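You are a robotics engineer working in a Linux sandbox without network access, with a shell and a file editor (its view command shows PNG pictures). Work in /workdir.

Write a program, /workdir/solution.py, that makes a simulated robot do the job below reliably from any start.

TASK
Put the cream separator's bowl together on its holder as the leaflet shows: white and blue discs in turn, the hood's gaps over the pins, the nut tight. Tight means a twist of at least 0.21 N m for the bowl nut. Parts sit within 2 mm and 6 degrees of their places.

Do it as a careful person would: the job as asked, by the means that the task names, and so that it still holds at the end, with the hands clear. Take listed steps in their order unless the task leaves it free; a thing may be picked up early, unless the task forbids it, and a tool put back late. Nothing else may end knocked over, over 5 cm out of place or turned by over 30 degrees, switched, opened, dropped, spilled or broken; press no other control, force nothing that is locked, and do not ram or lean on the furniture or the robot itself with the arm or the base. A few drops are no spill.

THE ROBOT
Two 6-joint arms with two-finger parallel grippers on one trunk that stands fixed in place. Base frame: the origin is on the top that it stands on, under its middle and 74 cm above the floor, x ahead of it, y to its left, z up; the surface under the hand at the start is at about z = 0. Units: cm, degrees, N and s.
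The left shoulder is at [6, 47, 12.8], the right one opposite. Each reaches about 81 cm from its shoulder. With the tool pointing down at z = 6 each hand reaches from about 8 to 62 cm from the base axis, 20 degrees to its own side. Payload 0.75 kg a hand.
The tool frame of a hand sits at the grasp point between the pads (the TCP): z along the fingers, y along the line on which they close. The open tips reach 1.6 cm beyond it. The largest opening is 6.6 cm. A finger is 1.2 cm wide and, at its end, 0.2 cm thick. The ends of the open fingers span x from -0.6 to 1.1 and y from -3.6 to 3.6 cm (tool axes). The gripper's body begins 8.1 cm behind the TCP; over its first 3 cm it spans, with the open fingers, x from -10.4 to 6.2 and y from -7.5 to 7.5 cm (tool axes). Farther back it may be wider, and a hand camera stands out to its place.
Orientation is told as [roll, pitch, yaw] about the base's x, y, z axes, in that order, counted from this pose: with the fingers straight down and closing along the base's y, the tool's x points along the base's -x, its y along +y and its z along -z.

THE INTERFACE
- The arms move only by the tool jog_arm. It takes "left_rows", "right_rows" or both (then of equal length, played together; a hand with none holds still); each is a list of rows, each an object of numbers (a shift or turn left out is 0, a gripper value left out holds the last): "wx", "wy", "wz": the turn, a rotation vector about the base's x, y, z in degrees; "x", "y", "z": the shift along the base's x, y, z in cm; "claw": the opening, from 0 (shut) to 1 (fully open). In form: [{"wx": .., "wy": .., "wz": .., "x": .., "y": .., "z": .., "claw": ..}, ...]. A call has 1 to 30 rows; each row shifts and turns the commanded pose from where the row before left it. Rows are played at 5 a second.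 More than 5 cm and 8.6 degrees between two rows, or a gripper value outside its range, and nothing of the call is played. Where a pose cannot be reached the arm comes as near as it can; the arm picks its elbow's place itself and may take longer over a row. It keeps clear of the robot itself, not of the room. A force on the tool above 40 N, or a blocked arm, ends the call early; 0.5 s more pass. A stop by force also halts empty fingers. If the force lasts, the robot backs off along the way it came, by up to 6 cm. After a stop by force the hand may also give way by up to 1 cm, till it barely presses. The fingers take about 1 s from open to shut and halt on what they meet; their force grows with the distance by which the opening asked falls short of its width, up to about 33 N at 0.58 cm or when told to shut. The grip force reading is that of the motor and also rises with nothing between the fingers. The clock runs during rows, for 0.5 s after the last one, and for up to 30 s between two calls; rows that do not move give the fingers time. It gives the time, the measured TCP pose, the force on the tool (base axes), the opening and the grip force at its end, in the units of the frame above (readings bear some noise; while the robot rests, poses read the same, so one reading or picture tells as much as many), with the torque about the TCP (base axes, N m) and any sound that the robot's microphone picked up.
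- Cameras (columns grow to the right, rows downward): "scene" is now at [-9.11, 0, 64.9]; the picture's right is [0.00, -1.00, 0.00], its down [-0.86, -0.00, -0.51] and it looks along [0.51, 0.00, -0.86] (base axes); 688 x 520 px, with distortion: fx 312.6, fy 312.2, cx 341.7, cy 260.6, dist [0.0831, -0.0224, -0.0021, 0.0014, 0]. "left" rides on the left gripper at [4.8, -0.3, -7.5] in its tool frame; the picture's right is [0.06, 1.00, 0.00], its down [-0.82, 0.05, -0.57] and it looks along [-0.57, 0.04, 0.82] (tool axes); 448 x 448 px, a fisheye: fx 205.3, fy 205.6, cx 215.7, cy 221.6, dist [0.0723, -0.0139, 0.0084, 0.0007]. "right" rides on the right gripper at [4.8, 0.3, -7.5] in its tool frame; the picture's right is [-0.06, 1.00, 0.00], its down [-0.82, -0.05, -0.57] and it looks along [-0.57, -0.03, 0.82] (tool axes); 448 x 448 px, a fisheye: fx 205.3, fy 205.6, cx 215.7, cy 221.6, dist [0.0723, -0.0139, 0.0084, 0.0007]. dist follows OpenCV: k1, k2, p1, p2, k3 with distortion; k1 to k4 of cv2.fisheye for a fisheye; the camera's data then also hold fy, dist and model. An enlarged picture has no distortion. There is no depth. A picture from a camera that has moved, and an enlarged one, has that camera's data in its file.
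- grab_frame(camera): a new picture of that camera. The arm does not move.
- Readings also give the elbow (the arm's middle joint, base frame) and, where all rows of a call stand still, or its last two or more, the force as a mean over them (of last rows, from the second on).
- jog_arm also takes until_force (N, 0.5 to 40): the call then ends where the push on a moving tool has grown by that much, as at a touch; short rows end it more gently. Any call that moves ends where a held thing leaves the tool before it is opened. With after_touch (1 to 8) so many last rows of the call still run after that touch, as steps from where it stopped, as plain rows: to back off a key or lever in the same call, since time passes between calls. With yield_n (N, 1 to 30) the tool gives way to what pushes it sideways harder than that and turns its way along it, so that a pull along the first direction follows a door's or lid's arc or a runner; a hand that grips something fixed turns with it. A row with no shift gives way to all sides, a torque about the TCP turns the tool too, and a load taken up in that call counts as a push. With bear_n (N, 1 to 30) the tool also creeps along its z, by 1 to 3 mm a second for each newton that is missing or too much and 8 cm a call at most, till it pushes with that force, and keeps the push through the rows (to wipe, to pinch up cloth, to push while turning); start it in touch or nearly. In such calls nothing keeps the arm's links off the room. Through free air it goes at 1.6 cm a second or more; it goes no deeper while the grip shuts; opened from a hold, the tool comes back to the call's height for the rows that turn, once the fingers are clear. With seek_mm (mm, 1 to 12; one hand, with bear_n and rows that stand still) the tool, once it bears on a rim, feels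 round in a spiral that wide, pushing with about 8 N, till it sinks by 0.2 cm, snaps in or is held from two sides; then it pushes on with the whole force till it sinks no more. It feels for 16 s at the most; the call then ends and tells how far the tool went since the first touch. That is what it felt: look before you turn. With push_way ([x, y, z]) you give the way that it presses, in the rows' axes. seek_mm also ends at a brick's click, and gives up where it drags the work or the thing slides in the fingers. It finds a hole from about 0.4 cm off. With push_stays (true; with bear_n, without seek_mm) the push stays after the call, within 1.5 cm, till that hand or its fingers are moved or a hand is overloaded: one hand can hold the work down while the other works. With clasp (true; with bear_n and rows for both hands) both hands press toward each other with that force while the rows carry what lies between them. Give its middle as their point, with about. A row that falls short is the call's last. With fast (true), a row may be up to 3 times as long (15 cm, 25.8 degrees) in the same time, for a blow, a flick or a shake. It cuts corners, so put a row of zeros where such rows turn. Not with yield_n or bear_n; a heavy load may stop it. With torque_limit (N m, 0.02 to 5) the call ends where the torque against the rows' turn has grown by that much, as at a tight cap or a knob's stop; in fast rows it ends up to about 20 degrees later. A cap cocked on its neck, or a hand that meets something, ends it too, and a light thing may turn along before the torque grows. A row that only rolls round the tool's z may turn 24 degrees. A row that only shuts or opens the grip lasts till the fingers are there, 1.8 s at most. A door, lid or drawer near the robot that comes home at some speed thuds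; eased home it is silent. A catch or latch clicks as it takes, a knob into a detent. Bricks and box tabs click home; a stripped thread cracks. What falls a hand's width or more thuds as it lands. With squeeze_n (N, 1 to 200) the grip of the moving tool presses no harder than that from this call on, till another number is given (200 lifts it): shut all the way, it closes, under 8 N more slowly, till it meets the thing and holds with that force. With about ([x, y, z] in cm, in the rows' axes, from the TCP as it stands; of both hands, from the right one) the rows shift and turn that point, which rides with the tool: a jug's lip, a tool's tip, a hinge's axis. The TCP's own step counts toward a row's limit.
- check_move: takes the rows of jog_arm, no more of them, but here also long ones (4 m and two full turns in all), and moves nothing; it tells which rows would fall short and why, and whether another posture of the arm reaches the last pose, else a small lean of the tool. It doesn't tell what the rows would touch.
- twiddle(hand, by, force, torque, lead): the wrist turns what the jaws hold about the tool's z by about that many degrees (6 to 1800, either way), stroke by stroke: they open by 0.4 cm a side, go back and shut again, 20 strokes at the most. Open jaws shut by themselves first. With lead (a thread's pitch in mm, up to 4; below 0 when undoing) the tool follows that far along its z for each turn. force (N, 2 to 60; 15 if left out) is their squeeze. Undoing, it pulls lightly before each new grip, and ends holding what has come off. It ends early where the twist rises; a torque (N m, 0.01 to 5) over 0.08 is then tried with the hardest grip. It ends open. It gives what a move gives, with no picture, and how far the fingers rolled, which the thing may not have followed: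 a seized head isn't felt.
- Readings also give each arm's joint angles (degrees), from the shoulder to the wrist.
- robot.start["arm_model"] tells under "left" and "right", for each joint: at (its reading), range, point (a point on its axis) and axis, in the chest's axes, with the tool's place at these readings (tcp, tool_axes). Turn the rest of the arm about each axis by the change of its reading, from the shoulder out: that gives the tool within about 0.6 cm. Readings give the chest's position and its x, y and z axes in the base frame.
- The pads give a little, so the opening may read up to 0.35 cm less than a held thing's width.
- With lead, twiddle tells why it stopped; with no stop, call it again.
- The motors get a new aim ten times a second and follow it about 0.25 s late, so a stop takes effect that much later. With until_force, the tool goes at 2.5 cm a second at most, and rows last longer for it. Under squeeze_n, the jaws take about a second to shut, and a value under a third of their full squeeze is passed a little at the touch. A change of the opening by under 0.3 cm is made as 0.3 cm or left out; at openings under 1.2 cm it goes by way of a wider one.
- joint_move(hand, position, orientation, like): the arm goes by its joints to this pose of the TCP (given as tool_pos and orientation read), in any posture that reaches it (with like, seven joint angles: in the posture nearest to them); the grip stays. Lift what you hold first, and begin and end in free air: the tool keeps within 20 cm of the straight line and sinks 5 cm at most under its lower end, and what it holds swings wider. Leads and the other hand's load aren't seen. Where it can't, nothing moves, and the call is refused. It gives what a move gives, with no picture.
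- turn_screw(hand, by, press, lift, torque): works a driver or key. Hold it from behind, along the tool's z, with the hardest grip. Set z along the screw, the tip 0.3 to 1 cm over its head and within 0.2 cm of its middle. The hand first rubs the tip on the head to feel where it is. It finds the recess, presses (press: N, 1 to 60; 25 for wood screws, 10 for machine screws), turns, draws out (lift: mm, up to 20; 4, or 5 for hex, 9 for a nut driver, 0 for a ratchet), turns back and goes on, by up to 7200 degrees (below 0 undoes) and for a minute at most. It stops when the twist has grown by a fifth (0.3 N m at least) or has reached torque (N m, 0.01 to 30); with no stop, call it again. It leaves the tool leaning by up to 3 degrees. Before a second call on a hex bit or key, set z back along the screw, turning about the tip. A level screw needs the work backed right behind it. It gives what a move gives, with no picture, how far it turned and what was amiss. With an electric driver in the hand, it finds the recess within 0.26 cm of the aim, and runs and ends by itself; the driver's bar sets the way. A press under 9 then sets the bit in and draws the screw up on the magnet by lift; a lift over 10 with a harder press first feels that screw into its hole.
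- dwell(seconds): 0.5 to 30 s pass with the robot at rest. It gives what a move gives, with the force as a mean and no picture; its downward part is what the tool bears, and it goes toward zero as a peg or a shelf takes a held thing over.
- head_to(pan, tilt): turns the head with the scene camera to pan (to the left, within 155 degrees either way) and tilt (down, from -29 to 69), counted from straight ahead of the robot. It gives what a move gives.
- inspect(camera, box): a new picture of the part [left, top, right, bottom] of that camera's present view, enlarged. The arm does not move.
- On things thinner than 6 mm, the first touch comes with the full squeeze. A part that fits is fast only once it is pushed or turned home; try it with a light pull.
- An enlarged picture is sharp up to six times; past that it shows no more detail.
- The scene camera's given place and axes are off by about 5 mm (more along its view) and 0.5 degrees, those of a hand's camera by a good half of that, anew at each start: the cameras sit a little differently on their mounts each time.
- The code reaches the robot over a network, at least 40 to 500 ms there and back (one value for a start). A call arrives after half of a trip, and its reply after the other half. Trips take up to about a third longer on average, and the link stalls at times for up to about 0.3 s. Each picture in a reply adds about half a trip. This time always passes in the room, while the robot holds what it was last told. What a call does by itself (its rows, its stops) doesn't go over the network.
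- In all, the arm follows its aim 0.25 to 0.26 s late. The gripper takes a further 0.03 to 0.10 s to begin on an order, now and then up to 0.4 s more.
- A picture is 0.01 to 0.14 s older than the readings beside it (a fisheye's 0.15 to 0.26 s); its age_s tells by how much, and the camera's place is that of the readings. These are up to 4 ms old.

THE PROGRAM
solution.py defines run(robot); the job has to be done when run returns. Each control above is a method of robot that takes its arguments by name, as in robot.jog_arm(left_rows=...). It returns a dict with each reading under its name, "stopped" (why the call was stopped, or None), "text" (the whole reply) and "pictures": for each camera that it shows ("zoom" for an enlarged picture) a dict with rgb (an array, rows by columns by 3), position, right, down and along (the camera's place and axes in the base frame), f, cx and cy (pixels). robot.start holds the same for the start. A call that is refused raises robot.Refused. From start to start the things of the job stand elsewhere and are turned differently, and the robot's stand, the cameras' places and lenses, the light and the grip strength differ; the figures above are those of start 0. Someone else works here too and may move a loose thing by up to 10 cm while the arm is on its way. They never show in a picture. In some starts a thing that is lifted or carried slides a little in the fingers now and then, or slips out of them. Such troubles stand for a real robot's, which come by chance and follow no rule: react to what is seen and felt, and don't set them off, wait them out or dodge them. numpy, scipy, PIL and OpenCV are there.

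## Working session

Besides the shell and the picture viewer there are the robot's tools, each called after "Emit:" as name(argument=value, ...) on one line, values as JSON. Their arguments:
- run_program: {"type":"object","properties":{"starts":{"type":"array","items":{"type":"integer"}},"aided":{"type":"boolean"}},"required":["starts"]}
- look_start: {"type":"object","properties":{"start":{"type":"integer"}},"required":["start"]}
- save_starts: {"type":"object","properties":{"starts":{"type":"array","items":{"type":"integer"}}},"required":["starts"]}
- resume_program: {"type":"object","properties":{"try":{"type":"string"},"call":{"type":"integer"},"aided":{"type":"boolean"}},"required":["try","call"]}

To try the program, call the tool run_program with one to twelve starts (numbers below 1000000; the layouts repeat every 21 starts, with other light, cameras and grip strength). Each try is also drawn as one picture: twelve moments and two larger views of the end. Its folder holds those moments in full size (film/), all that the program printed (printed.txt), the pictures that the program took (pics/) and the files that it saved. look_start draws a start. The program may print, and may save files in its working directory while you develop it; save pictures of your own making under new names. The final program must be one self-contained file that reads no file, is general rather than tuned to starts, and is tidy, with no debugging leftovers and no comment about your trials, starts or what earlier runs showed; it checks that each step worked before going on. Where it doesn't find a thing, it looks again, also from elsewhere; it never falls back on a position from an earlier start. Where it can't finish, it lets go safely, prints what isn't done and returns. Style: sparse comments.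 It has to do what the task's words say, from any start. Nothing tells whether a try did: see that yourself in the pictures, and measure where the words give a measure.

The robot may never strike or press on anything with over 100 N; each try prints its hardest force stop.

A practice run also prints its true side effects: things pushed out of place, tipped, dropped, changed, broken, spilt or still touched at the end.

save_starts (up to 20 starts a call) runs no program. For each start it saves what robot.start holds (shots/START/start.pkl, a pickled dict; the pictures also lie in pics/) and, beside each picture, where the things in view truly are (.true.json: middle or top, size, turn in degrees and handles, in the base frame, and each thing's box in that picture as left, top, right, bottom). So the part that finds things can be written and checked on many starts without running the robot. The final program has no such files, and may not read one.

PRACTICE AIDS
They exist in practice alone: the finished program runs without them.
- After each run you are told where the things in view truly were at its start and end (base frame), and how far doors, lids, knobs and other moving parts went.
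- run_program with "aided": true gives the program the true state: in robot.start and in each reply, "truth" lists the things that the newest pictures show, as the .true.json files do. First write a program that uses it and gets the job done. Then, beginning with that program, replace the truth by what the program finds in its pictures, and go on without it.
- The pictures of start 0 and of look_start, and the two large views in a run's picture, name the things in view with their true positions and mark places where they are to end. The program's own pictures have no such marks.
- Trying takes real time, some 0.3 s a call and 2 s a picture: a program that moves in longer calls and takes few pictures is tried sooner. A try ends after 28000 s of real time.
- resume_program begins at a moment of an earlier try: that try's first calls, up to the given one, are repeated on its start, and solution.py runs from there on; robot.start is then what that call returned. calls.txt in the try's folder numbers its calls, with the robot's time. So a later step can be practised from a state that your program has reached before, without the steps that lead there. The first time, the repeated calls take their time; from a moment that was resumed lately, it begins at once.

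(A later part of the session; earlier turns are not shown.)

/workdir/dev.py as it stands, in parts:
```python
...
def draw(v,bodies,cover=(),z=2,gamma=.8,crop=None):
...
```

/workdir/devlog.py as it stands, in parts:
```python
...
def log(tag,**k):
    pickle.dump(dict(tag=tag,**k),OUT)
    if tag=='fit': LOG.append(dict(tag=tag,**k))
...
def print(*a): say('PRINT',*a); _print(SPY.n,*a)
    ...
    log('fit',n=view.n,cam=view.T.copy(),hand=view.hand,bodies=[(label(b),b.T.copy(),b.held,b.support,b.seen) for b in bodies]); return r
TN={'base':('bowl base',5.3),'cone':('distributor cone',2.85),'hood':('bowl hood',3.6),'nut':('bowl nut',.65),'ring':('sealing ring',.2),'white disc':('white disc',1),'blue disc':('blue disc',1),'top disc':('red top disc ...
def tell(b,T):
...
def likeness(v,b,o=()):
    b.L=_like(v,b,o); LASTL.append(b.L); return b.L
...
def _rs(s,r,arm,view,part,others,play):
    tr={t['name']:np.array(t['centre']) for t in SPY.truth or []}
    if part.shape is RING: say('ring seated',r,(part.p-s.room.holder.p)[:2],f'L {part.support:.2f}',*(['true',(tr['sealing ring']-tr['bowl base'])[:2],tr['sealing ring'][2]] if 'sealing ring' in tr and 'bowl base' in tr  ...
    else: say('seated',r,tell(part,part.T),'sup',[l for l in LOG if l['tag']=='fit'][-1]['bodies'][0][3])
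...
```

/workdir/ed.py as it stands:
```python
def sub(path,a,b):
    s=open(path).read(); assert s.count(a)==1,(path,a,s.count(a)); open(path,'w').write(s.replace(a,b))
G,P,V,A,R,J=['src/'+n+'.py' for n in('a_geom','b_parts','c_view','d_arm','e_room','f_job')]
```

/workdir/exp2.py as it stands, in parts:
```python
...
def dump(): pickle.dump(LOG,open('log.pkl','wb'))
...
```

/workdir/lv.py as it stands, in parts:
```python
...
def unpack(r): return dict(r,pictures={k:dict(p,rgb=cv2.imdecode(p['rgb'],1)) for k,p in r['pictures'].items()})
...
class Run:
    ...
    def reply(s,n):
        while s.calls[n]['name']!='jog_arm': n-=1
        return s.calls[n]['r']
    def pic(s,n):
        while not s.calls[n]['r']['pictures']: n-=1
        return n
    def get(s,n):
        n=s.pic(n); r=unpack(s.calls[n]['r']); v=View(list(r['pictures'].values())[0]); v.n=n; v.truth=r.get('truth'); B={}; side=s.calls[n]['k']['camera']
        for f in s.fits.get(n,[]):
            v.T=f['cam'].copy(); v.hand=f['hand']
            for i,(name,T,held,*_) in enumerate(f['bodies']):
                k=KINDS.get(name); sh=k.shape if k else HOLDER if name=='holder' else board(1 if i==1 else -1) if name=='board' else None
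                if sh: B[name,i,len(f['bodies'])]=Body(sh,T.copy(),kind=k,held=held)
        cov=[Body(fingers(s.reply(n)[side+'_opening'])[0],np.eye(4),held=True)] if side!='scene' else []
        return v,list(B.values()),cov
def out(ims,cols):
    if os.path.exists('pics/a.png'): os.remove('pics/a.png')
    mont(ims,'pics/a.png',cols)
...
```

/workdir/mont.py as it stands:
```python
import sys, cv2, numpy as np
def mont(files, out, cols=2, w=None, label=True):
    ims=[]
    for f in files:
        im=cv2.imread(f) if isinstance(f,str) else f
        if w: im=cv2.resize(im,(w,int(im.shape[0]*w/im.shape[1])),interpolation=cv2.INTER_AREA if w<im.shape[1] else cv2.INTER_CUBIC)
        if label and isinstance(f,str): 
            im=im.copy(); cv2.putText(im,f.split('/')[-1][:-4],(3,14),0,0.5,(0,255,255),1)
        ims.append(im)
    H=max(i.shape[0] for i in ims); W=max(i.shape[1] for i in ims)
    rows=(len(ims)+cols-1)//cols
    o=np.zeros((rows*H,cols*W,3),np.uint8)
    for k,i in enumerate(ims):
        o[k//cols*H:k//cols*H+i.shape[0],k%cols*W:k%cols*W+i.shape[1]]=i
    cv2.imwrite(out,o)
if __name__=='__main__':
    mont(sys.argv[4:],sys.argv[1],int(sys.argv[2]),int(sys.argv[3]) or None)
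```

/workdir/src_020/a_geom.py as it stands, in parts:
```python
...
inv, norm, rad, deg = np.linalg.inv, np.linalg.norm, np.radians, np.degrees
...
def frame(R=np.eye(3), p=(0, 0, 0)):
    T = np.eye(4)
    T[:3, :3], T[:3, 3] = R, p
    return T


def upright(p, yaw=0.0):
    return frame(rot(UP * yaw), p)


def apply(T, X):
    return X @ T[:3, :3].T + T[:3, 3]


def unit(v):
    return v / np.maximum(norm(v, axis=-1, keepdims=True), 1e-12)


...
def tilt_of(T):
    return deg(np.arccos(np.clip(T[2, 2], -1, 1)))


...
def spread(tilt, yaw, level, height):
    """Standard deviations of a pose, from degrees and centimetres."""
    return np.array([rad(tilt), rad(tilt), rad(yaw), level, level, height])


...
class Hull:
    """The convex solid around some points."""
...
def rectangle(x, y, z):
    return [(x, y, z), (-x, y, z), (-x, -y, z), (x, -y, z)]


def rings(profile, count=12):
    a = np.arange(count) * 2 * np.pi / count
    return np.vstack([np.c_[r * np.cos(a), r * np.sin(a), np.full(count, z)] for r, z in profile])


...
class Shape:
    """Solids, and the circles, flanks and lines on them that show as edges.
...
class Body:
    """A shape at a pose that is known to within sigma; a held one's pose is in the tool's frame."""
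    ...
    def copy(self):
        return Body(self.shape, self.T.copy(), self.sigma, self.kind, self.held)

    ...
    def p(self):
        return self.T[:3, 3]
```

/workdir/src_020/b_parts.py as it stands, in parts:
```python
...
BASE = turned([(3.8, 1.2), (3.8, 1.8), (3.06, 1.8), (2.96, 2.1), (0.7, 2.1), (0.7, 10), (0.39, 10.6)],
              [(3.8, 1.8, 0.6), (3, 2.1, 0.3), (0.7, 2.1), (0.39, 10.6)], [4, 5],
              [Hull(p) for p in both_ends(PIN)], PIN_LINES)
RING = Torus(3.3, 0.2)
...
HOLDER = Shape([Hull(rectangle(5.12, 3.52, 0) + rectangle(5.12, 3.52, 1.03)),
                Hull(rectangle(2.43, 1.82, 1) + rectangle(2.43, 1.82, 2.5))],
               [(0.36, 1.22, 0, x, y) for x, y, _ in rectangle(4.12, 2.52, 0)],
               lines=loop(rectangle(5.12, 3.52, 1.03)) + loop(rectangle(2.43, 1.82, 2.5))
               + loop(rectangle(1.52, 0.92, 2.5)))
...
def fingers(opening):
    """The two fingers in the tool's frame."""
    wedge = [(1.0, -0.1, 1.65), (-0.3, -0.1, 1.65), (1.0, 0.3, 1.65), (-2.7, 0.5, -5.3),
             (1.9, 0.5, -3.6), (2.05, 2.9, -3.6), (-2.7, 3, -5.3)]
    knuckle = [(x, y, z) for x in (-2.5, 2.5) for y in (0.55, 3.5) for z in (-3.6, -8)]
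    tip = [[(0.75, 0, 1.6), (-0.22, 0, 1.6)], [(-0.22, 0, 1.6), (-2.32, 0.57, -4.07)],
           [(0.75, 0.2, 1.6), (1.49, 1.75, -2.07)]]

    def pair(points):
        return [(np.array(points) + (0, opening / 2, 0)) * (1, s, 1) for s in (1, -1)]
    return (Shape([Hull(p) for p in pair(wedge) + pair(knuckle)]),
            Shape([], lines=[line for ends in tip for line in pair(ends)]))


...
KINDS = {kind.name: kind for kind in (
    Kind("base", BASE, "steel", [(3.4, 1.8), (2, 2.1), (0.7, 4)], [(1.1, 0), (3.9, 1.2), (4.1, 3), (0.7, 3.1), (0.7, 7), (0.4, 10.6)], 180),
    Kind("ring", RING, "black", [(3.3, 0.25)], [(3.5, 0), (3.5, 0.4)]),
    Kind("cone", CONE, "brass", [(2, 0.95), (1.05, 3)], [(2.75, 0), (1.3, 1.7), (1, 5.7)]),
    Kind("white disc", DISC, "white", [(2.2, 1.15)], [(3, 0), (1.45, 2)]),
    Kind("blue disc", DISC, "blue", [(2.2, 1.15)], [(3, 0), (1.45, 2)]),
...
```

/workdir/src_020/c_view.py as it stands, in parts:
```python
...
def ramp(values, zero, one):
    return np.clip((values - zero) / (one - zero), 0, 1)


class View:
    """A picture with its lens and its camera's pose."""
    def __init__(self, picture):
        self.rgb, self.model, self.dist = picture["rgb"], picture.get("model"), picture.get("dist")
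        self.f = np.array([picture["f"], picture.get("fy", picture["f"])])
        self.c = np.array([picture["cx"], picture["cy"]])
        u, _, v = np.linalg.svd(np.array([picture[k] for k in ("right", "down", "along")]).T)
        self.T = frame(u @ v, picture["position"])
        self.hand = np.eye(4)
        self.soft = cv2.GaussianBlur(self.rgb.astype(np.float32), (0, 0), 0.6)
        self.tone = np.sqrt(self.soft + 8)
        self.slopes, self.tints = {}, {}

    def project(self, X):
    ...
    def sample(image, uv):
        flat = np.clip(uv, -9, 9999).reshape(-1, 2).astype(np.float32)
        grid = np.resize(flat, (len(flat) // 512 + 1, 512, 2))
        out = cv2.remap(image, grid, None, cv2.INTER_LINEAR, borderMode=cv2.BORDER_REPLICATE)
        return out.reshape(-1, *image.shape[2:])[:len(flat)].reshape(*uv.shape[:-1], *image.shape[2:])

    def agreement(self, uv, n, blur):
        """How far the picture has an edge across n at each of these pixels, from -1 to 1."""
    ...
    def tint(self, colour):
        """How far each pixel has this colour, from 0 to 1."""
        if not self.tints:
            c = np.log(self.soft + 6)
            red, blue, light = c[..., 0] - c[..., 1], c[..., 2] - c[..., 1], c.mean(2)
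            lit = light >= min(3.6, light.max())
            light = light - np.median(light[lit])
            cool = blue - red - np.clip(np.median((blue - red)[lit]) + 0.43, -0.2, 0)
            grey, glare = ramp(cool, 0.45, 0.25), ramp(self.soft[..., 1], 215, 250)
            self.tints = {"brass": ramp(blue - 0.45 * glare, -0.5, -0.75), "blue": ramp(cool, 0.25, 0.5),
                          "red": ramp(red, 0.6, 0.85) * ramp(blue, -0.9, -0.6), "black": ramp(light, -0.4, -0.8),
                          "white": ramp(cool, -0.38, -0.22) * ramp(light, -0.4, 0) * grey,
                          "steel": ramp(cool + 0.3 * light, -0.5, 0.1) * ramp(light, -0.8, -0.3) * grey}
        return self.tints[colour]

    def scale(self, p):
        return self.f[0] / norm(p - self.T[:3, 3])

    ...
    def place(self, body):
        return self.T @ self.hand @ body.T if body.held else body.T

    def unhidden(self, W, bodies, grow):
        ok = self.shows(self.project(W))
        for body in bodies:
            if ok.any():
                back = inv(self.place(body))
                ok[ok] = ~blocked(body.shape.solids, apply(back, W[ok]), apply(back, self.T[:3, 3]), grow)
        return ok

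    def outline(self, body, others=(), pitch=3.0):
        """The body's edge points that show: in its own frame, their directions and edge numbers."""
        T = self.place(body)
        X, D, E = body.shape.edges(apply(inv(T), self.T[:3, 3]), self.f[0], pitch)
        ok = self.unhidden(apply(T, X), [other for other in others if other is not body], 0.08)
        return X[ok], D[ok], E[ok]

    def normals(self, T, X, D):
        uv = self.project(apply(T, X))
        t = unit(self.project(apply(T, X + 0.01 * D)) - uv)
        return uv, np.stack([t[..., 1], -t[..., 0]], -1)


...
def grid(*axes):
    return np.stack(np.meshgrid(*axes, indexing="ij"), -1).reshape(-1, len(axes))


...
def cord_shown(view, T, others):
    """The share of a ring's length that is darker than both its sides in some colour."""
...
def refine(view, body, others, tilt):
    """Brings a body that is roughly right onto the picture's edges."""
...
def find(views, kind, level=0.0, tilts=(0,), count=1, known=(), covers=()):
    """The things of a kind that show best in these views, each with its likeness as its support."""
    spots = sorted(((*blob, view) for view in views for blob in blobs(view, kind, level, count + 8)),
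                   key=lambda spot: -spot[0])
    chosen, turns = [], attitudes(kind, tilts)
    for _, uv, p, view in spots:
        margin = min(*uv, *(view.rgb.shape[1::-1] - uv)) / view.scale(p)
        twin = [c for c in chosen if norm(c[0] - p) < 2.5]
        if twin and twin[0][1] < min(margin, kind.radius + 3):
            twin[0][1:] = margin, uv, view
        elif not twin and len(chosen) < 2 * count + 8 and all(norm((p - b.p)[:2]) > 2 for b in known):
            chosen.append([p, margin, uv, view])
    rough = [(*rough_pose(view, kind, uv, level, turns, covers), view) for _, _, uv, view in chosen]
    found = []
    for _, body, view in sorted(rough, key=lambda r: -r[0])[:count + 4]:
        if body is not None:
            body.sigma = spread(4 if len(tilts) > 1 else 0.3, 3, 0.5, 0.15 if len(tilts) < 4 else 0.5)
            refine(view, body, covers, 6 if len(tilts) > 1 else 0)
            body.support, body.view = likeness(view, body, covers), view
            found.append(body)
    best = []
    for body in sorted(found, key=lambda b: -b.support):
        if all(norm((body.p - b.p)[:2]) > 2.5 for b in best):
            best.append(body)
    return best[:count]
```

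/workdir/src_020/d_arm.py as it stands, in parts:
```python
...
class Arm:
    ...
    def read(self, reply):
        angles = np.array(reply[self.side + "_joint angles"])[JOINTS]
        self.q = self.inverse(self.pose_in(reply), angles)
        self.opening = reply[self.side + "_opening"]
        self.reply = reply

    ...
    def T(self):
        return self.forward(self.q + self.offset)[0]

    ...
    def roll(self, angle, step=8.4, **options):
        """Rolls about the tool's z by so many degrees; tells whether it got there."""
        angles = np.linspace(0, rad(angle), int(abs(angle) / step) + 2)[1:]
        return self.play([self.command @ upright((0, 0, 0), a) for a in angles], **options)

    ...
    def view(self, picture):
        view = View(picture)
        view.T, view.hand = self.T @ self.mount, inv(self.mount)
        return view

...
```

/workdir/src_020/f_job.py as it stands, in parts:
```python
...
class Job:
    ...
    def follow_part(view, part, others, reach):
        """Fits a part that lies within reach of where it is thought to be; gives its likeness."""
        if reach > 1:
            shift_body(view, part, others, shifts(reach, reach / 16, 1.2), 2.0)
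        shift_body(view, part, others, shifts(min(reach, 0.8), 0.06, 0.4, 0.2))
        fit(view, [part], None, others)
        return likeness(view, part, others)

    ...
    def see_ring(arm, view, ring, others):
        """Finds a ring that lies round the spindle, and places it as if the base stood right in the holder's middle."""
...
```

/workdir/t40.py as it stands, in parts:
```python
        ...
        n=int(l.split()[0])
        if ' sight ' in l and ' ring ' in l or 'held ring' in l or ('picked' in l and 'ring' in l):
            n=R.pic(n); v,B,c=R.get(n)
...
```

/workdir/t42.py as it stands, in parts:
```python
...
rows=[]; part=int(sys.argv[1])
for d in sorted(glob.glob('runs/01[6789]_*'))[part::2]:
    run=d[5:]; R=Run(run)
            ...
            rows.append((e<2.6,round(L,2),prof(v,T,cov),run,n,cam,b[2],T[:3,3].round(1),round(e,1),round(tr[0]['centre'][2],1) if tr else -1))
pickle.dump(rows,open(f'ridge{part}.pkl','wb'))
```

View /workdir/pics/a.png

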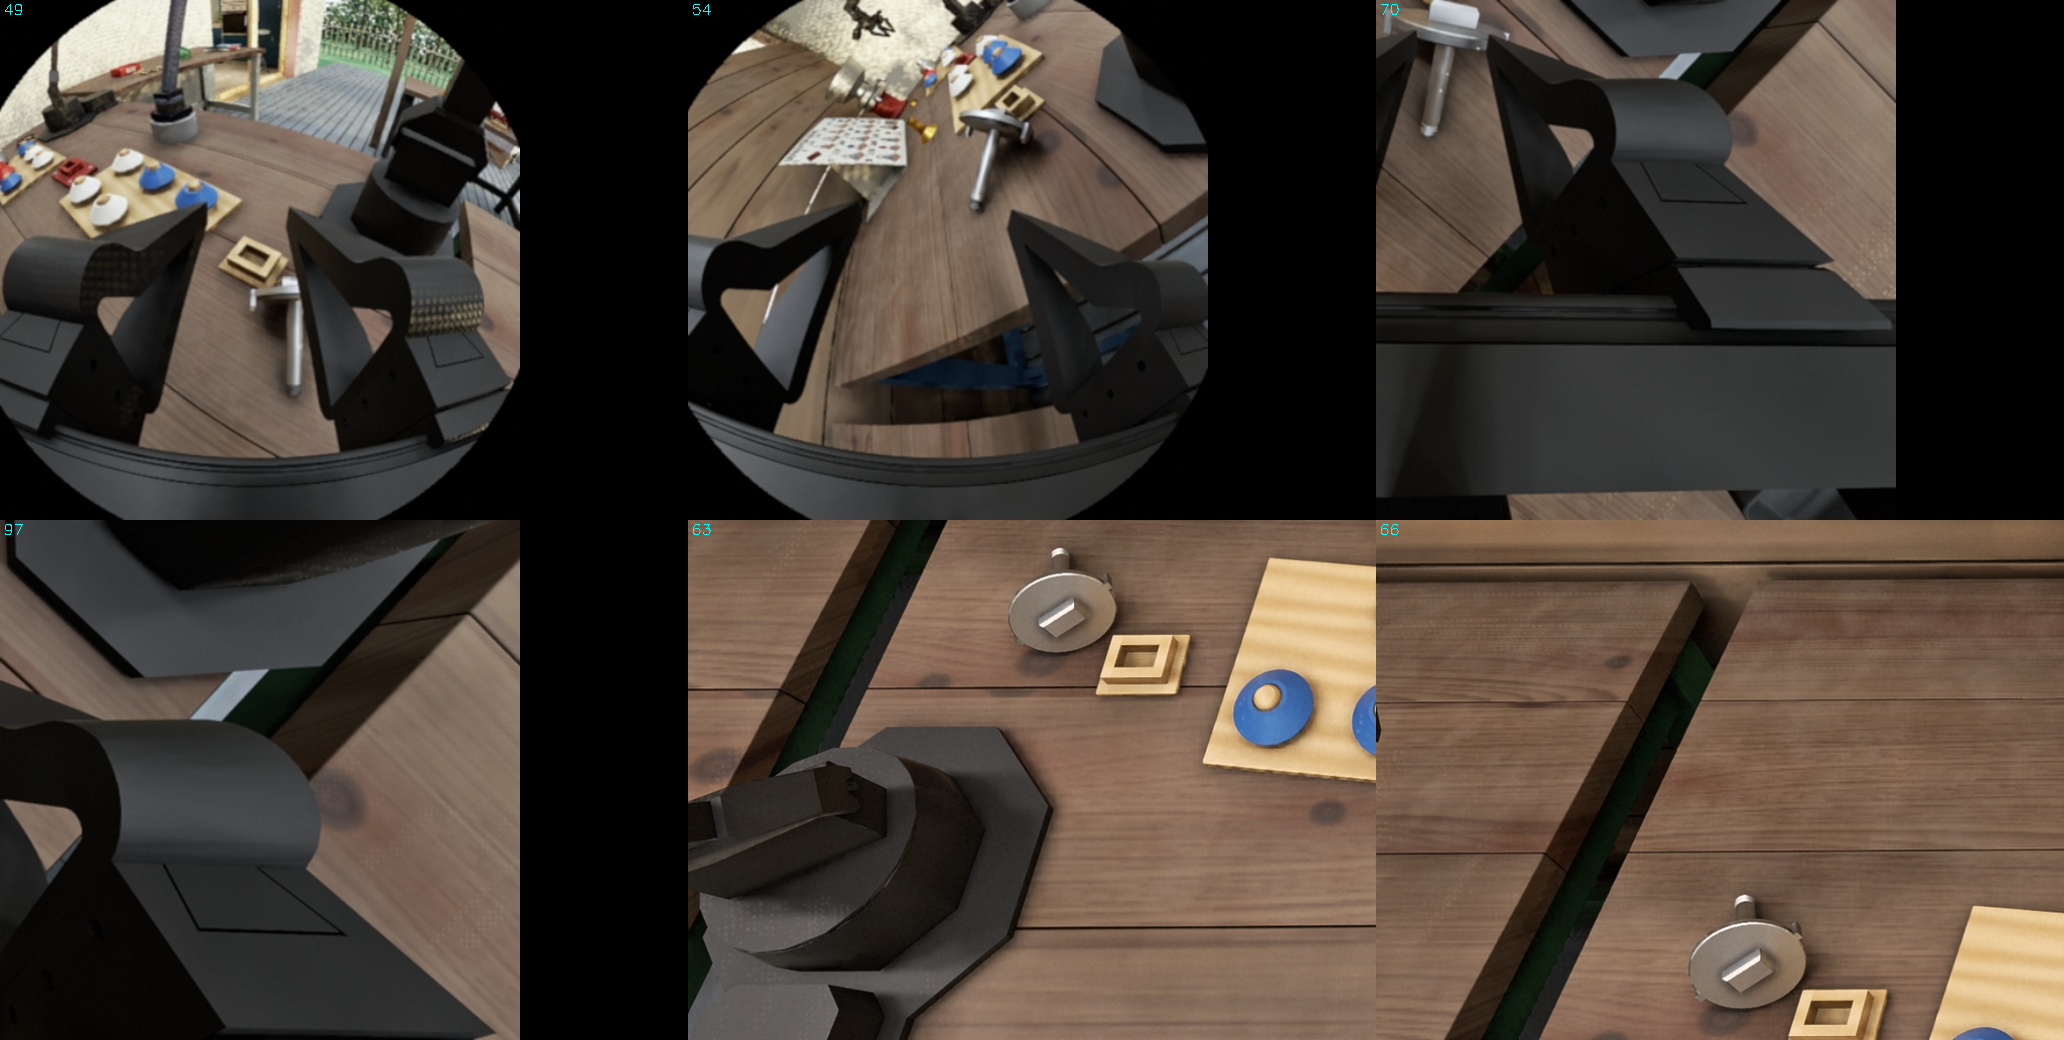

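```bash
cd /workdir && export OMP_NUM_THREADS=1 && python3 - <<'E'
from ed import *
sub(P,'''    """The two fingers in the tool's frame."""''','''    """The two fingers on their rail, and the edges of their tips, in the tool's frame."""''')
sub(P,'''    knuckle = [(x, y, z) for x in (-2.5, 2.5) for y in (0.55, 3.5) for z in (-3.6, -8)]
''','''    knuckle = [(x, y, z) for x in (-2.5, 2.5) for y, z in ((0.55, -3.6), (3.5, -3.6), (0.55, -8), (5.5, -8))]
''')
sub(P,'''    return (Shape([Hull(p) for p in pair(wedge) + pair(knuckle)]),''','''    rail = rectangle(2.5, 9, -7.0) + rectangle(2.5, 9, -12)
    return (Shape([Hull(p) for p in pair(wedge) + pair(knuckle) + [rail]]),''')
E
cat > t46.py <<'E'
from lv import *
ims=[]
for run,n in (('020_start58',49),('020_start58',54),('020_start65',139),('020_start65',155),('020_start64',348),('020_start64',353)):
    v,B,c=Run(run).get(n)
    uv=grid(np.arange(0,448,4),np.arange(0,448,4)).astype(float); d=(uv-v.c)/v.f; t=norm(d,axis=1)[:,None]; th=t.copy()
    for _ in range(8): th=t/(1+th**2*(v.dist[0]+th**2*(v.dist[1]+th**2*v.dist[2])))
    W=v.T[:3,3]+30*np.c_[d/t*np.sin(th),np.cos(th)]@v.T[:3,:3].T
    ok=v.unhidden(W,c,0.08); im=draw(v,[],z=1.4,gamma=.6)
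    for u in uv[~ok]: cv2.circle(im,tuple((u*1.4).astype(int)),0,(0,255,0),-1)
    ims.append(im)
out(ims,3)
E
python3 t46.py
```

```text
(no output)
```

View /workdir/pics/a.png

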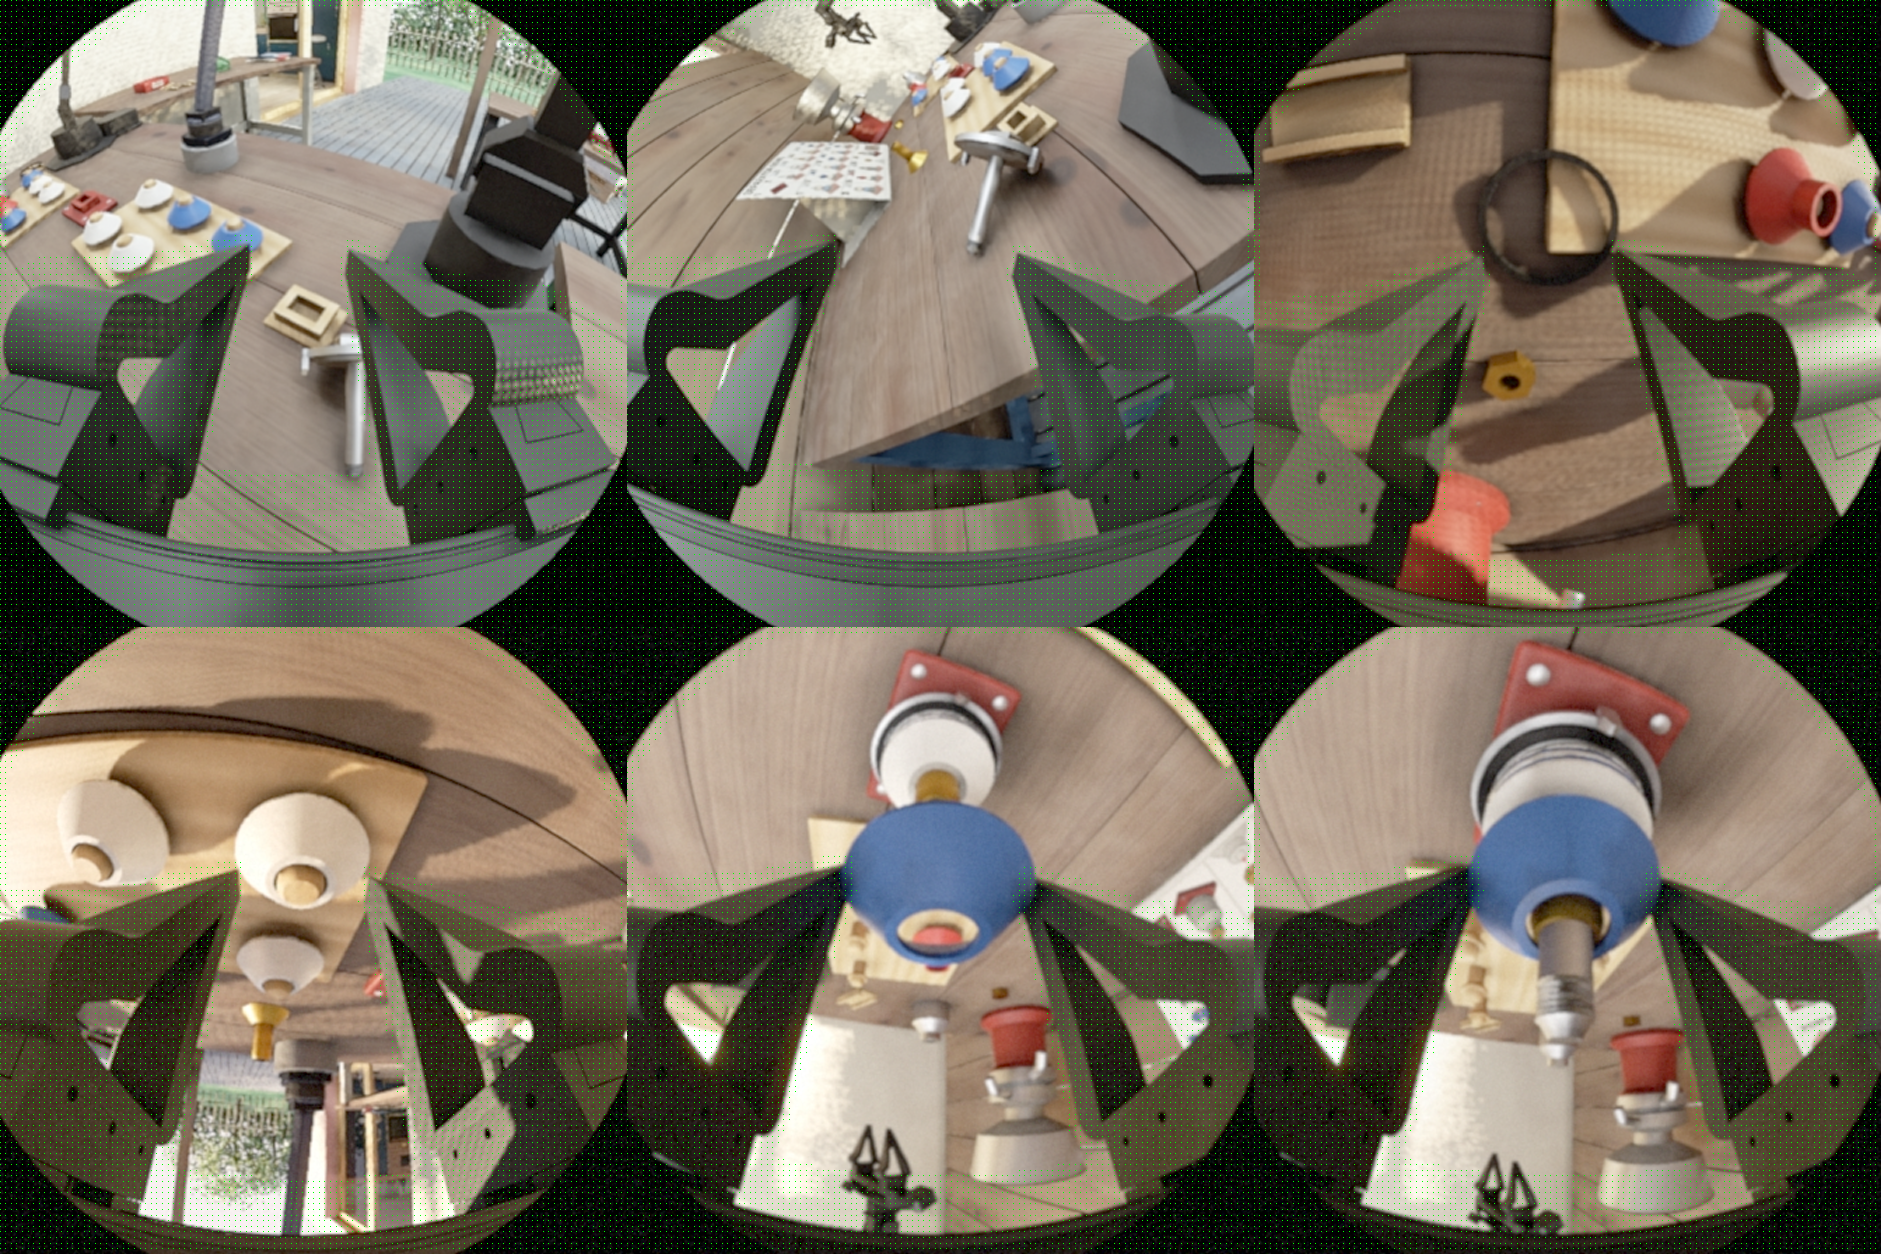

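```bash
cd /workdir && export OMP_NUM_THREADS=1 && python3 - <<'E'
from ed import *
sub(P,'rectangle(2.5, 9, -7.0)','rectangle(2.5, 9, -7.35)')
sub(V,'''        self.soft = cv2.GaussianBlur(self.rgb.astype(np.float32), (0, 0), 0.6)
        self.tone = np.sqrt(self.soft + 8)
''','''        self.tone = np.sqrt(cv2.GaussianBlur(self.rgb.astype(np.float32), (0, 0), 0.6) + 8)
''')
sub(V,'''            c = np.log(self.soft + 6)
''','''            soft = self.tone ** 2 - 8
            c = np.log(soft + 6)
''')
sub(V,'ramp(self.soft[..., 1], 215, 250)','ramp(soft[..., 1], 215, 250)')
sub(V,'body.support, body.view = likeness(view, body, covers), view','body.support = likeness(view, body, covers)')
E
grep -n "\.view\b" src/*.py | grep -v "self.view(" ; cat > t47.py <<'E'
from lv import *
import glob
part=int(sys.argv[1])
def skin_tint(view,body,others):
    T,kind=view.place(body),body.kind
    skin = apply(T, kind.skin)
    from_above = (view.T[:3, 3] - T[:3, 3]) @ T[:3, 2] > 0
    skin = skin[view.unhidden(skin, [b for b in others if b is not body] + [body] * int(from_above), -0.15)]
    return view.sample(view.tint(kind.colour), view.project(skin)).mean() if len(skin)>1 else -1
for d in sorted(glob.glob('runs/0[12][60]_*')+glob.glob('runs/015_*'))[part::2]:
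    run=d[5:]
    try: R=Run(run); lines=open(d+'/log.txt').read().split('\n')
    except Exception as e: continue
    o={}
    for l in lines:
        for name in('base','hood'):
            if (f'sight 2.5 {name}' in l or f'sight 0.8 {name}' in l or f'held {name}' in l or f'seated True {name}' in l) and 'err' in l:
                err=np.array([float(x) for x in l.split('err [')[1].split(']')[0].split()]); n=R.pic(int(l.split()[0]))
                if R.calls[n]['name']=='inspect': n=R.pic(n-1)
                v,B,c=R.get(n); b=[b for b in B if b.kind and b.kind.name==name]
                if not b: continue
                b=b[-1]; key=name+' '+('held' if 'held' in l else 'seat' if 'seated' in l else 'sight')+(' FALSE' if norm(err)>3 else '')
                o.setdefault(key,[]).append(skin_tint(v,b,c+[x for x in B if x.kind is not b.kind]))
    print(run,*[f'{k} {min(x):.2f}' if 'FALSE' not in k else f'{k} {np.round(x,2)}' for k,x in o.items()],sep=' | ',flush=True)
E
(python3 t47.py 0 > o1.txt 2>&1 &) ; python3 t47.py 1 > o2.txt 2>&1; sleep 5; cat o1.txt o2.txt
```

```text
016_start21 | base sight 0.90 | base held 0.73
016_start24 | base sight 0.15 | base held 0.74 | hood sight 0.53 | hood held 0.60
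016_start28 | base sight 0.98 | base held 0.63
016_start31 | base sight 0.96 | base held 0.75 | hood sight 0.67 | hood held 0.67
016_start36 | base sight 0.93 | base held 0.84 | hood sight 0.58 | hood held 0.77
016_start38 | base sight 0.84 | base held 0.75 | hood sight 0.32 | hood held 0.58
020_start58 | base sight 0.93 | base sight FALSE [0.35 0.41 0.31 0.33 0.19 0.28 0.48 0.41 0.25 0.61 0.34 0.27 0.58 0.34 0.63 0.39 0.43 0.57 0.57 0.39 0.6  0.45 0.41]
020_start60 | base sight 0.52 | base held 0.68 | base seat 0.90 | hood sight 0.23 | hood held 0.54 | hood seat 0.67
020_start63 | base sight 0.85 | base held 0.66 | base seat 0.92 | hood sight 0.23 | hood held 0.45 | hood seat 0.54
020_start65 | base sight 0.86 | base held 0.66 | base seat 0.88 | hood sight 0.36 | hood held 0.56 | hood seat 0.64
020_start67 | base sight 0.65 | base held 0.64 | base seat 0.87 | hood sight 0.55 | hood held 0.72 | hood seat 0.80
020_start69 | base sight 0.54 | base sight FALSE [0.72] | base held 0.63 | base seat 0.80
016_start23 | base sight 0.96 | base held 0.86 | hood sight 0.54 | hood held 0.77
016_start25 | base sight 0.89 | base held 0.90
016_start30 | base sight 0.81 | base held 0.66
016_start32 | base sight 0.92 | base held 0.94
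016_start37 | base sight 0.81 | base held 0.76 | base held FALSE [0.84]
016_start39 | base sight 0.51 | base held 0.68 | hood sight 0.35 | hood held 0.55
020_start59 | base sight 0.64 | base held 0.62 | base seat 0.85 | hood sight 0.28 | hood held 0.39 | hood seat 0.50
020_start61 | base sight 0.93 | base held 0.75 | base seat 0.94 | hood sight 0.47 | hood held 0.74 | hood seat 0.76
020_start64 | base sight 0.29 | base held 0.70 | base seat 0.94 | hood sight 0.36 | hood held 0.50 | hood seat 0.67
020_start66 | base sight 0.87 | base held 0.73 | base seat 0.90 | hood sight 0.49 | hood held 0.56 | hood seat 0.61
020_start68 | base sight 0.61 | base held 0.72 | base seat 0.93 | hood sight 0.23 | hood held 0.75 | hood seat 0.74
```

```bash
cd /workdir && export OMP_NUM_THREADS=1 && cat > t48.py <<'E'
from lv import *
def show1(run,n,p,tilt=0):
    R=Run(run); v,B,c=R.get(n)
    ring=Body(RING,upright(p),spread(4,3,.6,.5),KINDS['ring'])
    Job.follow_part(v,ring,c,2.5); refine(v,ring,c,12)
    T=ring.T; X,D,_=v.outline(ring,c); e=v.agreement(*v.normals(T,X,D),0).mean()
    core = apply(T, rings([(RING.radius, RING.cord)], 48))
    side = 0.45 * unit(np.cross(np.roll(core, 1, 0) - np.roll(core, -1, 0), core - v.T[:3, 3]))
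    l,m,r=(v.sample(v.tone, v.project(core + k * side)) for k in (-1, 0, 1))
    print(run,n,T[:3,3],round(tilt_of(T)),'edges %.2f cord %.2f'%(e,cord_shown(v,T,c)),'scale %.0f'%v.scale(ring.p)); print((np.minimum(l,r)-m).max(1).round(1)); print(m.mean(1).round(1))
    return draw(v,[ring],c,z=3,crop=(ring.p,250))
out([show1('020_start65',139,(33.3,-40.9,.9)),show1('020_start65',155,(38.6,9.6,.5)),show1('020_start65',82,(28,-52,1.3))],3)
E
python3 t48.py
```

```text
020_start65 139 [ 32.92 -41.04   0.33] 10 edges 0.57 cord 0.50 scale 14
[ 0.6  0.6  0.3 -0.   0.4  0.5  0.5  0.3  0.8  1.8  4.   1.7  1.6  3.8  5.2  5.7  6.   5.7  6.   4.4  4.1  2.6  2.7  3.2  3.  -1.3 -0.6  0.2  0.3 -0.4  0.2 -0.   0.4
  0.3  0.   0.9  0.9  1.1  1.2  1.6  1.4  0.8  0.9  0.2  0.6  0.9  0.2  0.4]
[3.4 3.7 3.6 3.6 3.3 3.4 3.3 3.3 3.3 3.3 3.6 5.4 5.5 5.6 5.8 5.3 5.  5.1 4.8 5.2 4.9 5.1 5.  4.8 4.8 4.8 5.  4.9 5.  5.3 5.  5.1 4.6 4.7 5.  4.7 4.8 4.5 4.2 4.  4.1 4.1
 4.1 4.5 4.1 4.3 4.2 3.6]
020_start65 155 [36.94  9.53  1.35] 2 edges 0.64 cord 0.58 scale 15
[ 3.4  2.3  2.7  2.7  2.8  2.2  1.9  2.   1.4  0.9  1.3  0.1 -1.3  0.5  0.  -0.2 -1.  -4.9 -2.3 -1.5 -0.4  0.5  0.1 -0.5 -1.4 -2.  -1.8 -0.9  0.2  0.4  0.3 -0.8 -1.8
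 -0.8 -1.8 -1.7  0.9  0.9  1.1  1.3  1.   1.7  2.1  2.5  2.6  3.3  3.1  2.9]
[ 6.5  7.1  6.9  7.1  7.2  7.5  7.8  7.9  8.5  9.6  9.8 10.2 12.8 13.3 13.4 13.   8.1 12.6 12.8 12.8 11.3 10.2 10.2 10.6 11.5 12.3 12.4 11.8 10.7 10.4 10.6 11.8 12.7
 13.2 13.4 12.4  9.6  9.3  9.8  9.8  9.1  8.3  8.5  8.1  7.3  6.3  6.1  6.2]
020_start65 82 [ 27.44 -51.99   0.84] 2 edges 0.64 cord 0.60 scale 14
[-0.8 -0.8 -0.9 -0.4 -0.4 -0.6 -0.4  0.8  2.7  5.7  3.7  4.8  4.9  4.   3.6  2.7  2.2  5.   1.5  1.2  0.7  0.6  0.2 -0.1 -0.5 -0.2  0.6  0.8  0.7  1.1  1.5  2.1  3.5
  2.3  2.3  1.5  1.5  1.3  1.1  2.5  3.5  1.1  1.1 -0.9 -0.4 -0.6 -0.3 -0.5]
[4.7 4.8 4.7 4.4 4.4 4.4 4.5 4.5 5.1 4.9 4.9 4.6 4.2 4.1 3.9 3.8 3.6 3.8 3.7 3.7 3.7 3.7 3.7 3.6 3.8 4.  3.9 4.1 3.9 4.  3.9 4.  3.9 3.8 3.7 3.7 3.5 3.3 3.3 3.2 3.3 3.4
 3.9 4.  3.9 4.  4.  4.3]
```

View /workdir/pics/a.png

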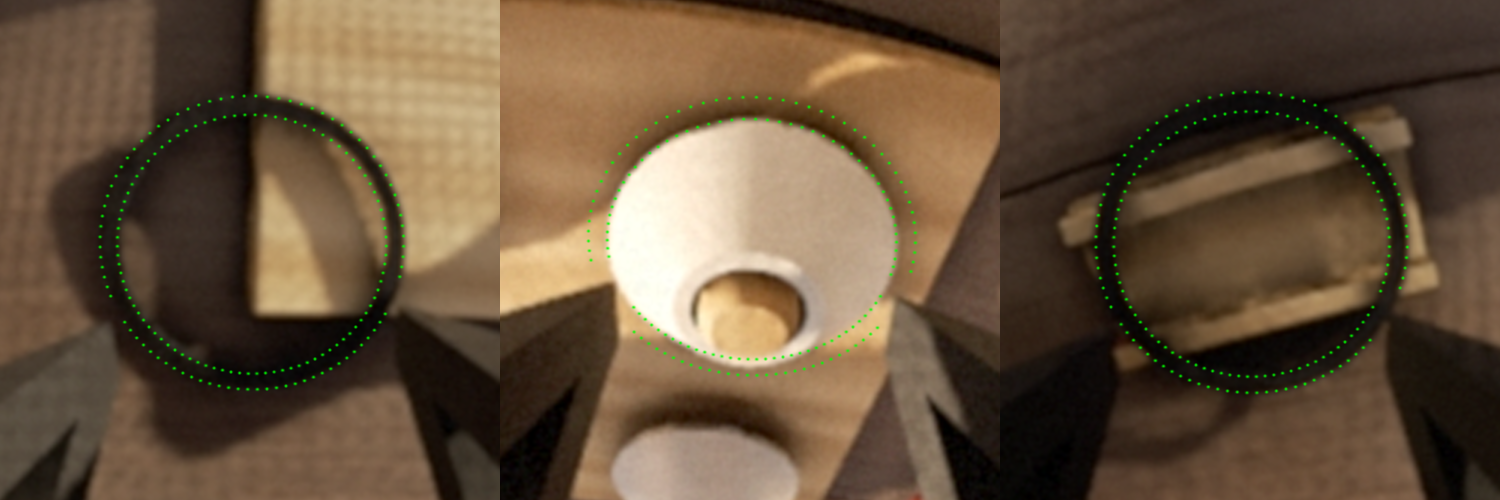

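```bash
cd /workdir && export OMP_NUM_THREADS=1 && cat > t49.py <<'E'
from lv import *
import glob,re
part=int(sys.argv[1])
class A:
    def enlarged(s,v,p): return v
def feats(v,b,o):
    T=v.place(b); X,D,_=v.outline(b,o)
    e=v.agreement(*v.normals(T,X,D),0).mean() if len(X)>=12 else 0
    core = apply(T, rings([(RING.radius, RING.cord)], 48))
    side = 0.45 * unit(np.cross(np.roll(core, 1, 0) - np.roll(core, -1, 0), core - v.T[:3, 3]))
    l,m,r=(v.sample(v.tone, v.project(core + k * side)) for k in (-1, 0, 1))
    seen=v.unhidden(core,o,.3)
    return dict(e=e,l=l[seen],m=m[seen],r=r[seen],black=v.sample(v.tint('black'),v.project(core))[seen],scale=v.scale(T[:3,3]),p=T[:3,3])
OUT=[]
_like=likeness
SP=[]
def likeness(v,b,o=()):
    if b.shape is RING: SP.append(feats(v,b,o))
    return _like(v,b,o)
import dev; dev.likeness=likeness
for d in sorted(glob.glob('runs/01[6789]_*')+glob.glob('runs/020*'))[part::2]:
    run=d[5:]
    try: R=Run(run); lines=open(d+'/log.txt').read().split('\n')
    except Exception: continue
    ns=[n for n,c in sorted(R.calls.items()) if c['name']=='inspect' and c['k']['camera']=='scene'][:6]
    views=[View(unpack(R.calls[n]['r'])['pictures']['zoom']) for n in ns]
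    tr=[t for n in ns for t in R.calls[n]['r'].get('truth') or [] if t['name']=='sealing ring']
    for level,tilts in((1.3,(0,)),(0,(0,11,22))):
        SP.clear(); find(views,KINDS['ring'],level,tilts,2)
        for f in SP: OUT.append((run,0,'survey' if tr and norm((f['p']-tr[0]['centre'])[:2])<1.5 else 'false',f))
    for l in lines:
        if not l: continue
        n=int(l.split()[0])
        if ' sight ' in l and ' ring ' in l or 'held ring' in l or ('picked' in l and 'ring' in l):
            n=R.pic(n); v,B,c=R.get(n)
            f=[f for f in R.fits.get(n,[]) if f['bodies'][0][0]=='ring']
            if not f or 'err [' not in l: continue
            tr=[t for t in v.truth if t['name']=='sealing ring']
            if not tr: continue
            b=min((x['bodies'][0] for x in f[::-1]),key=lambda b:round(norm((v.place(Body(RING,b[1],held=b[2]))[:3,3]-tr[0]['centre'])[:2])/2)); ring=Body(RING,b[1],kind=KINDS['ring'],held=b[2]); oth=c+[b for b in B if b.shape is not RING]
            good=norm((v.place(ring)[:3,3]-tr[0]['centre'])[:2])<2
            OUT.append((run,n,('held' if b[2] else 'sight') if good else 'falsehand',feats(v,ring,oth)))
        if 'ring seated' in l and not run.startswith('016'):
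            n=R.pic(n); F=R.fits[n]; r=unpack(R.calls[n]['r']); v=View(r['pictures']['zoom']); v.T=F[0]['cam'].copy(); v.hand=F[0]['hand']; side=R.calls[n]['k']['camera']
            tr={t['name']:t for t in r['truth']}
            W=[f for f in R.fits[R.pic(n-1)] if f['bodies'][0][0]=='holder'][-1]['bodies']
            holder=Body(HOLDER,W[0][1]); base=Body(BASE,W[1][1].copy(),spread(0,1,.15,0),KINDS['base']); c=[Body(fingers(R.reply(n)[side+'_opening'])[0],np.eye(4),held=True)]
            ring=Body(RING,upright((*holder.p[:2],3.2)),spread(0,0,.2,0),KINDS['ring']); SP.clear()
            Job.see_ring(A(),v,ring,[holder,base]+c)
            OUT.append((run,n,'seat' if 'sealing ring' in tr and norm((np.array(tr['sealing ring']['centre'])-holder.p)[:2])<3 else 'falseseat',SP[-1]))
    # empty base: no ring there
    for l in lines:
        if 'seated True base' in l:
            n=R.pic(int(l.split()[0])); F=R.fits[n]; r=unpack(R.calls[n]['r']); v=View(r['pictures']['zoom']); v.T=F[0]['cam'].copy(); v.hand=F[0]['hand']; side=R.calls[n]['k']['camera']
            W=[f for f in R.fits[R.pic(n-1)] if f['bodies'][0][0]=='holder'][-1]['bodies']
            holder=Body(HOLDER,W[0][1]); base=Body(BASE,F[-1]['bodies'][0][1].copy(),spread(0,1,.15,0),KINDS['base']); c=[Body(fingers(R.reply(n)[side+'_opening'])[0],np.eye(4),held=True)]
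            ring=Body(RING,upright((*holder.p[:2],3.2)),spread(0,0,.2,0),KINDS['ring']); SP.clear()
            Job.see_ring(A(),v,ring,[holder,base]+c); OUT.append((run,n,'falseseat',SP[-1]))
pickle.dump(OUT,open(f'ridge{part}.pkl','wb'))
E
(python3 t49.py 0 > o1.txt 2>&1 &) ; timeout 570 python3 t49.py 1 > o2.txt 2>&1; cat o1.txt o2.txt; ls -la ridge*.pkl
```

```text
-rw-r--r-- 1 agent agent  208180 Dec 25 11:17 ridge.pkl
-rw-r--r-- 1 agent agent 1114954 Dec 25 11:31 ridge0.pkl
-rw-r--r-- 1 agent agent 1133358 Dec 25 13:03 ridge1.pkl
```

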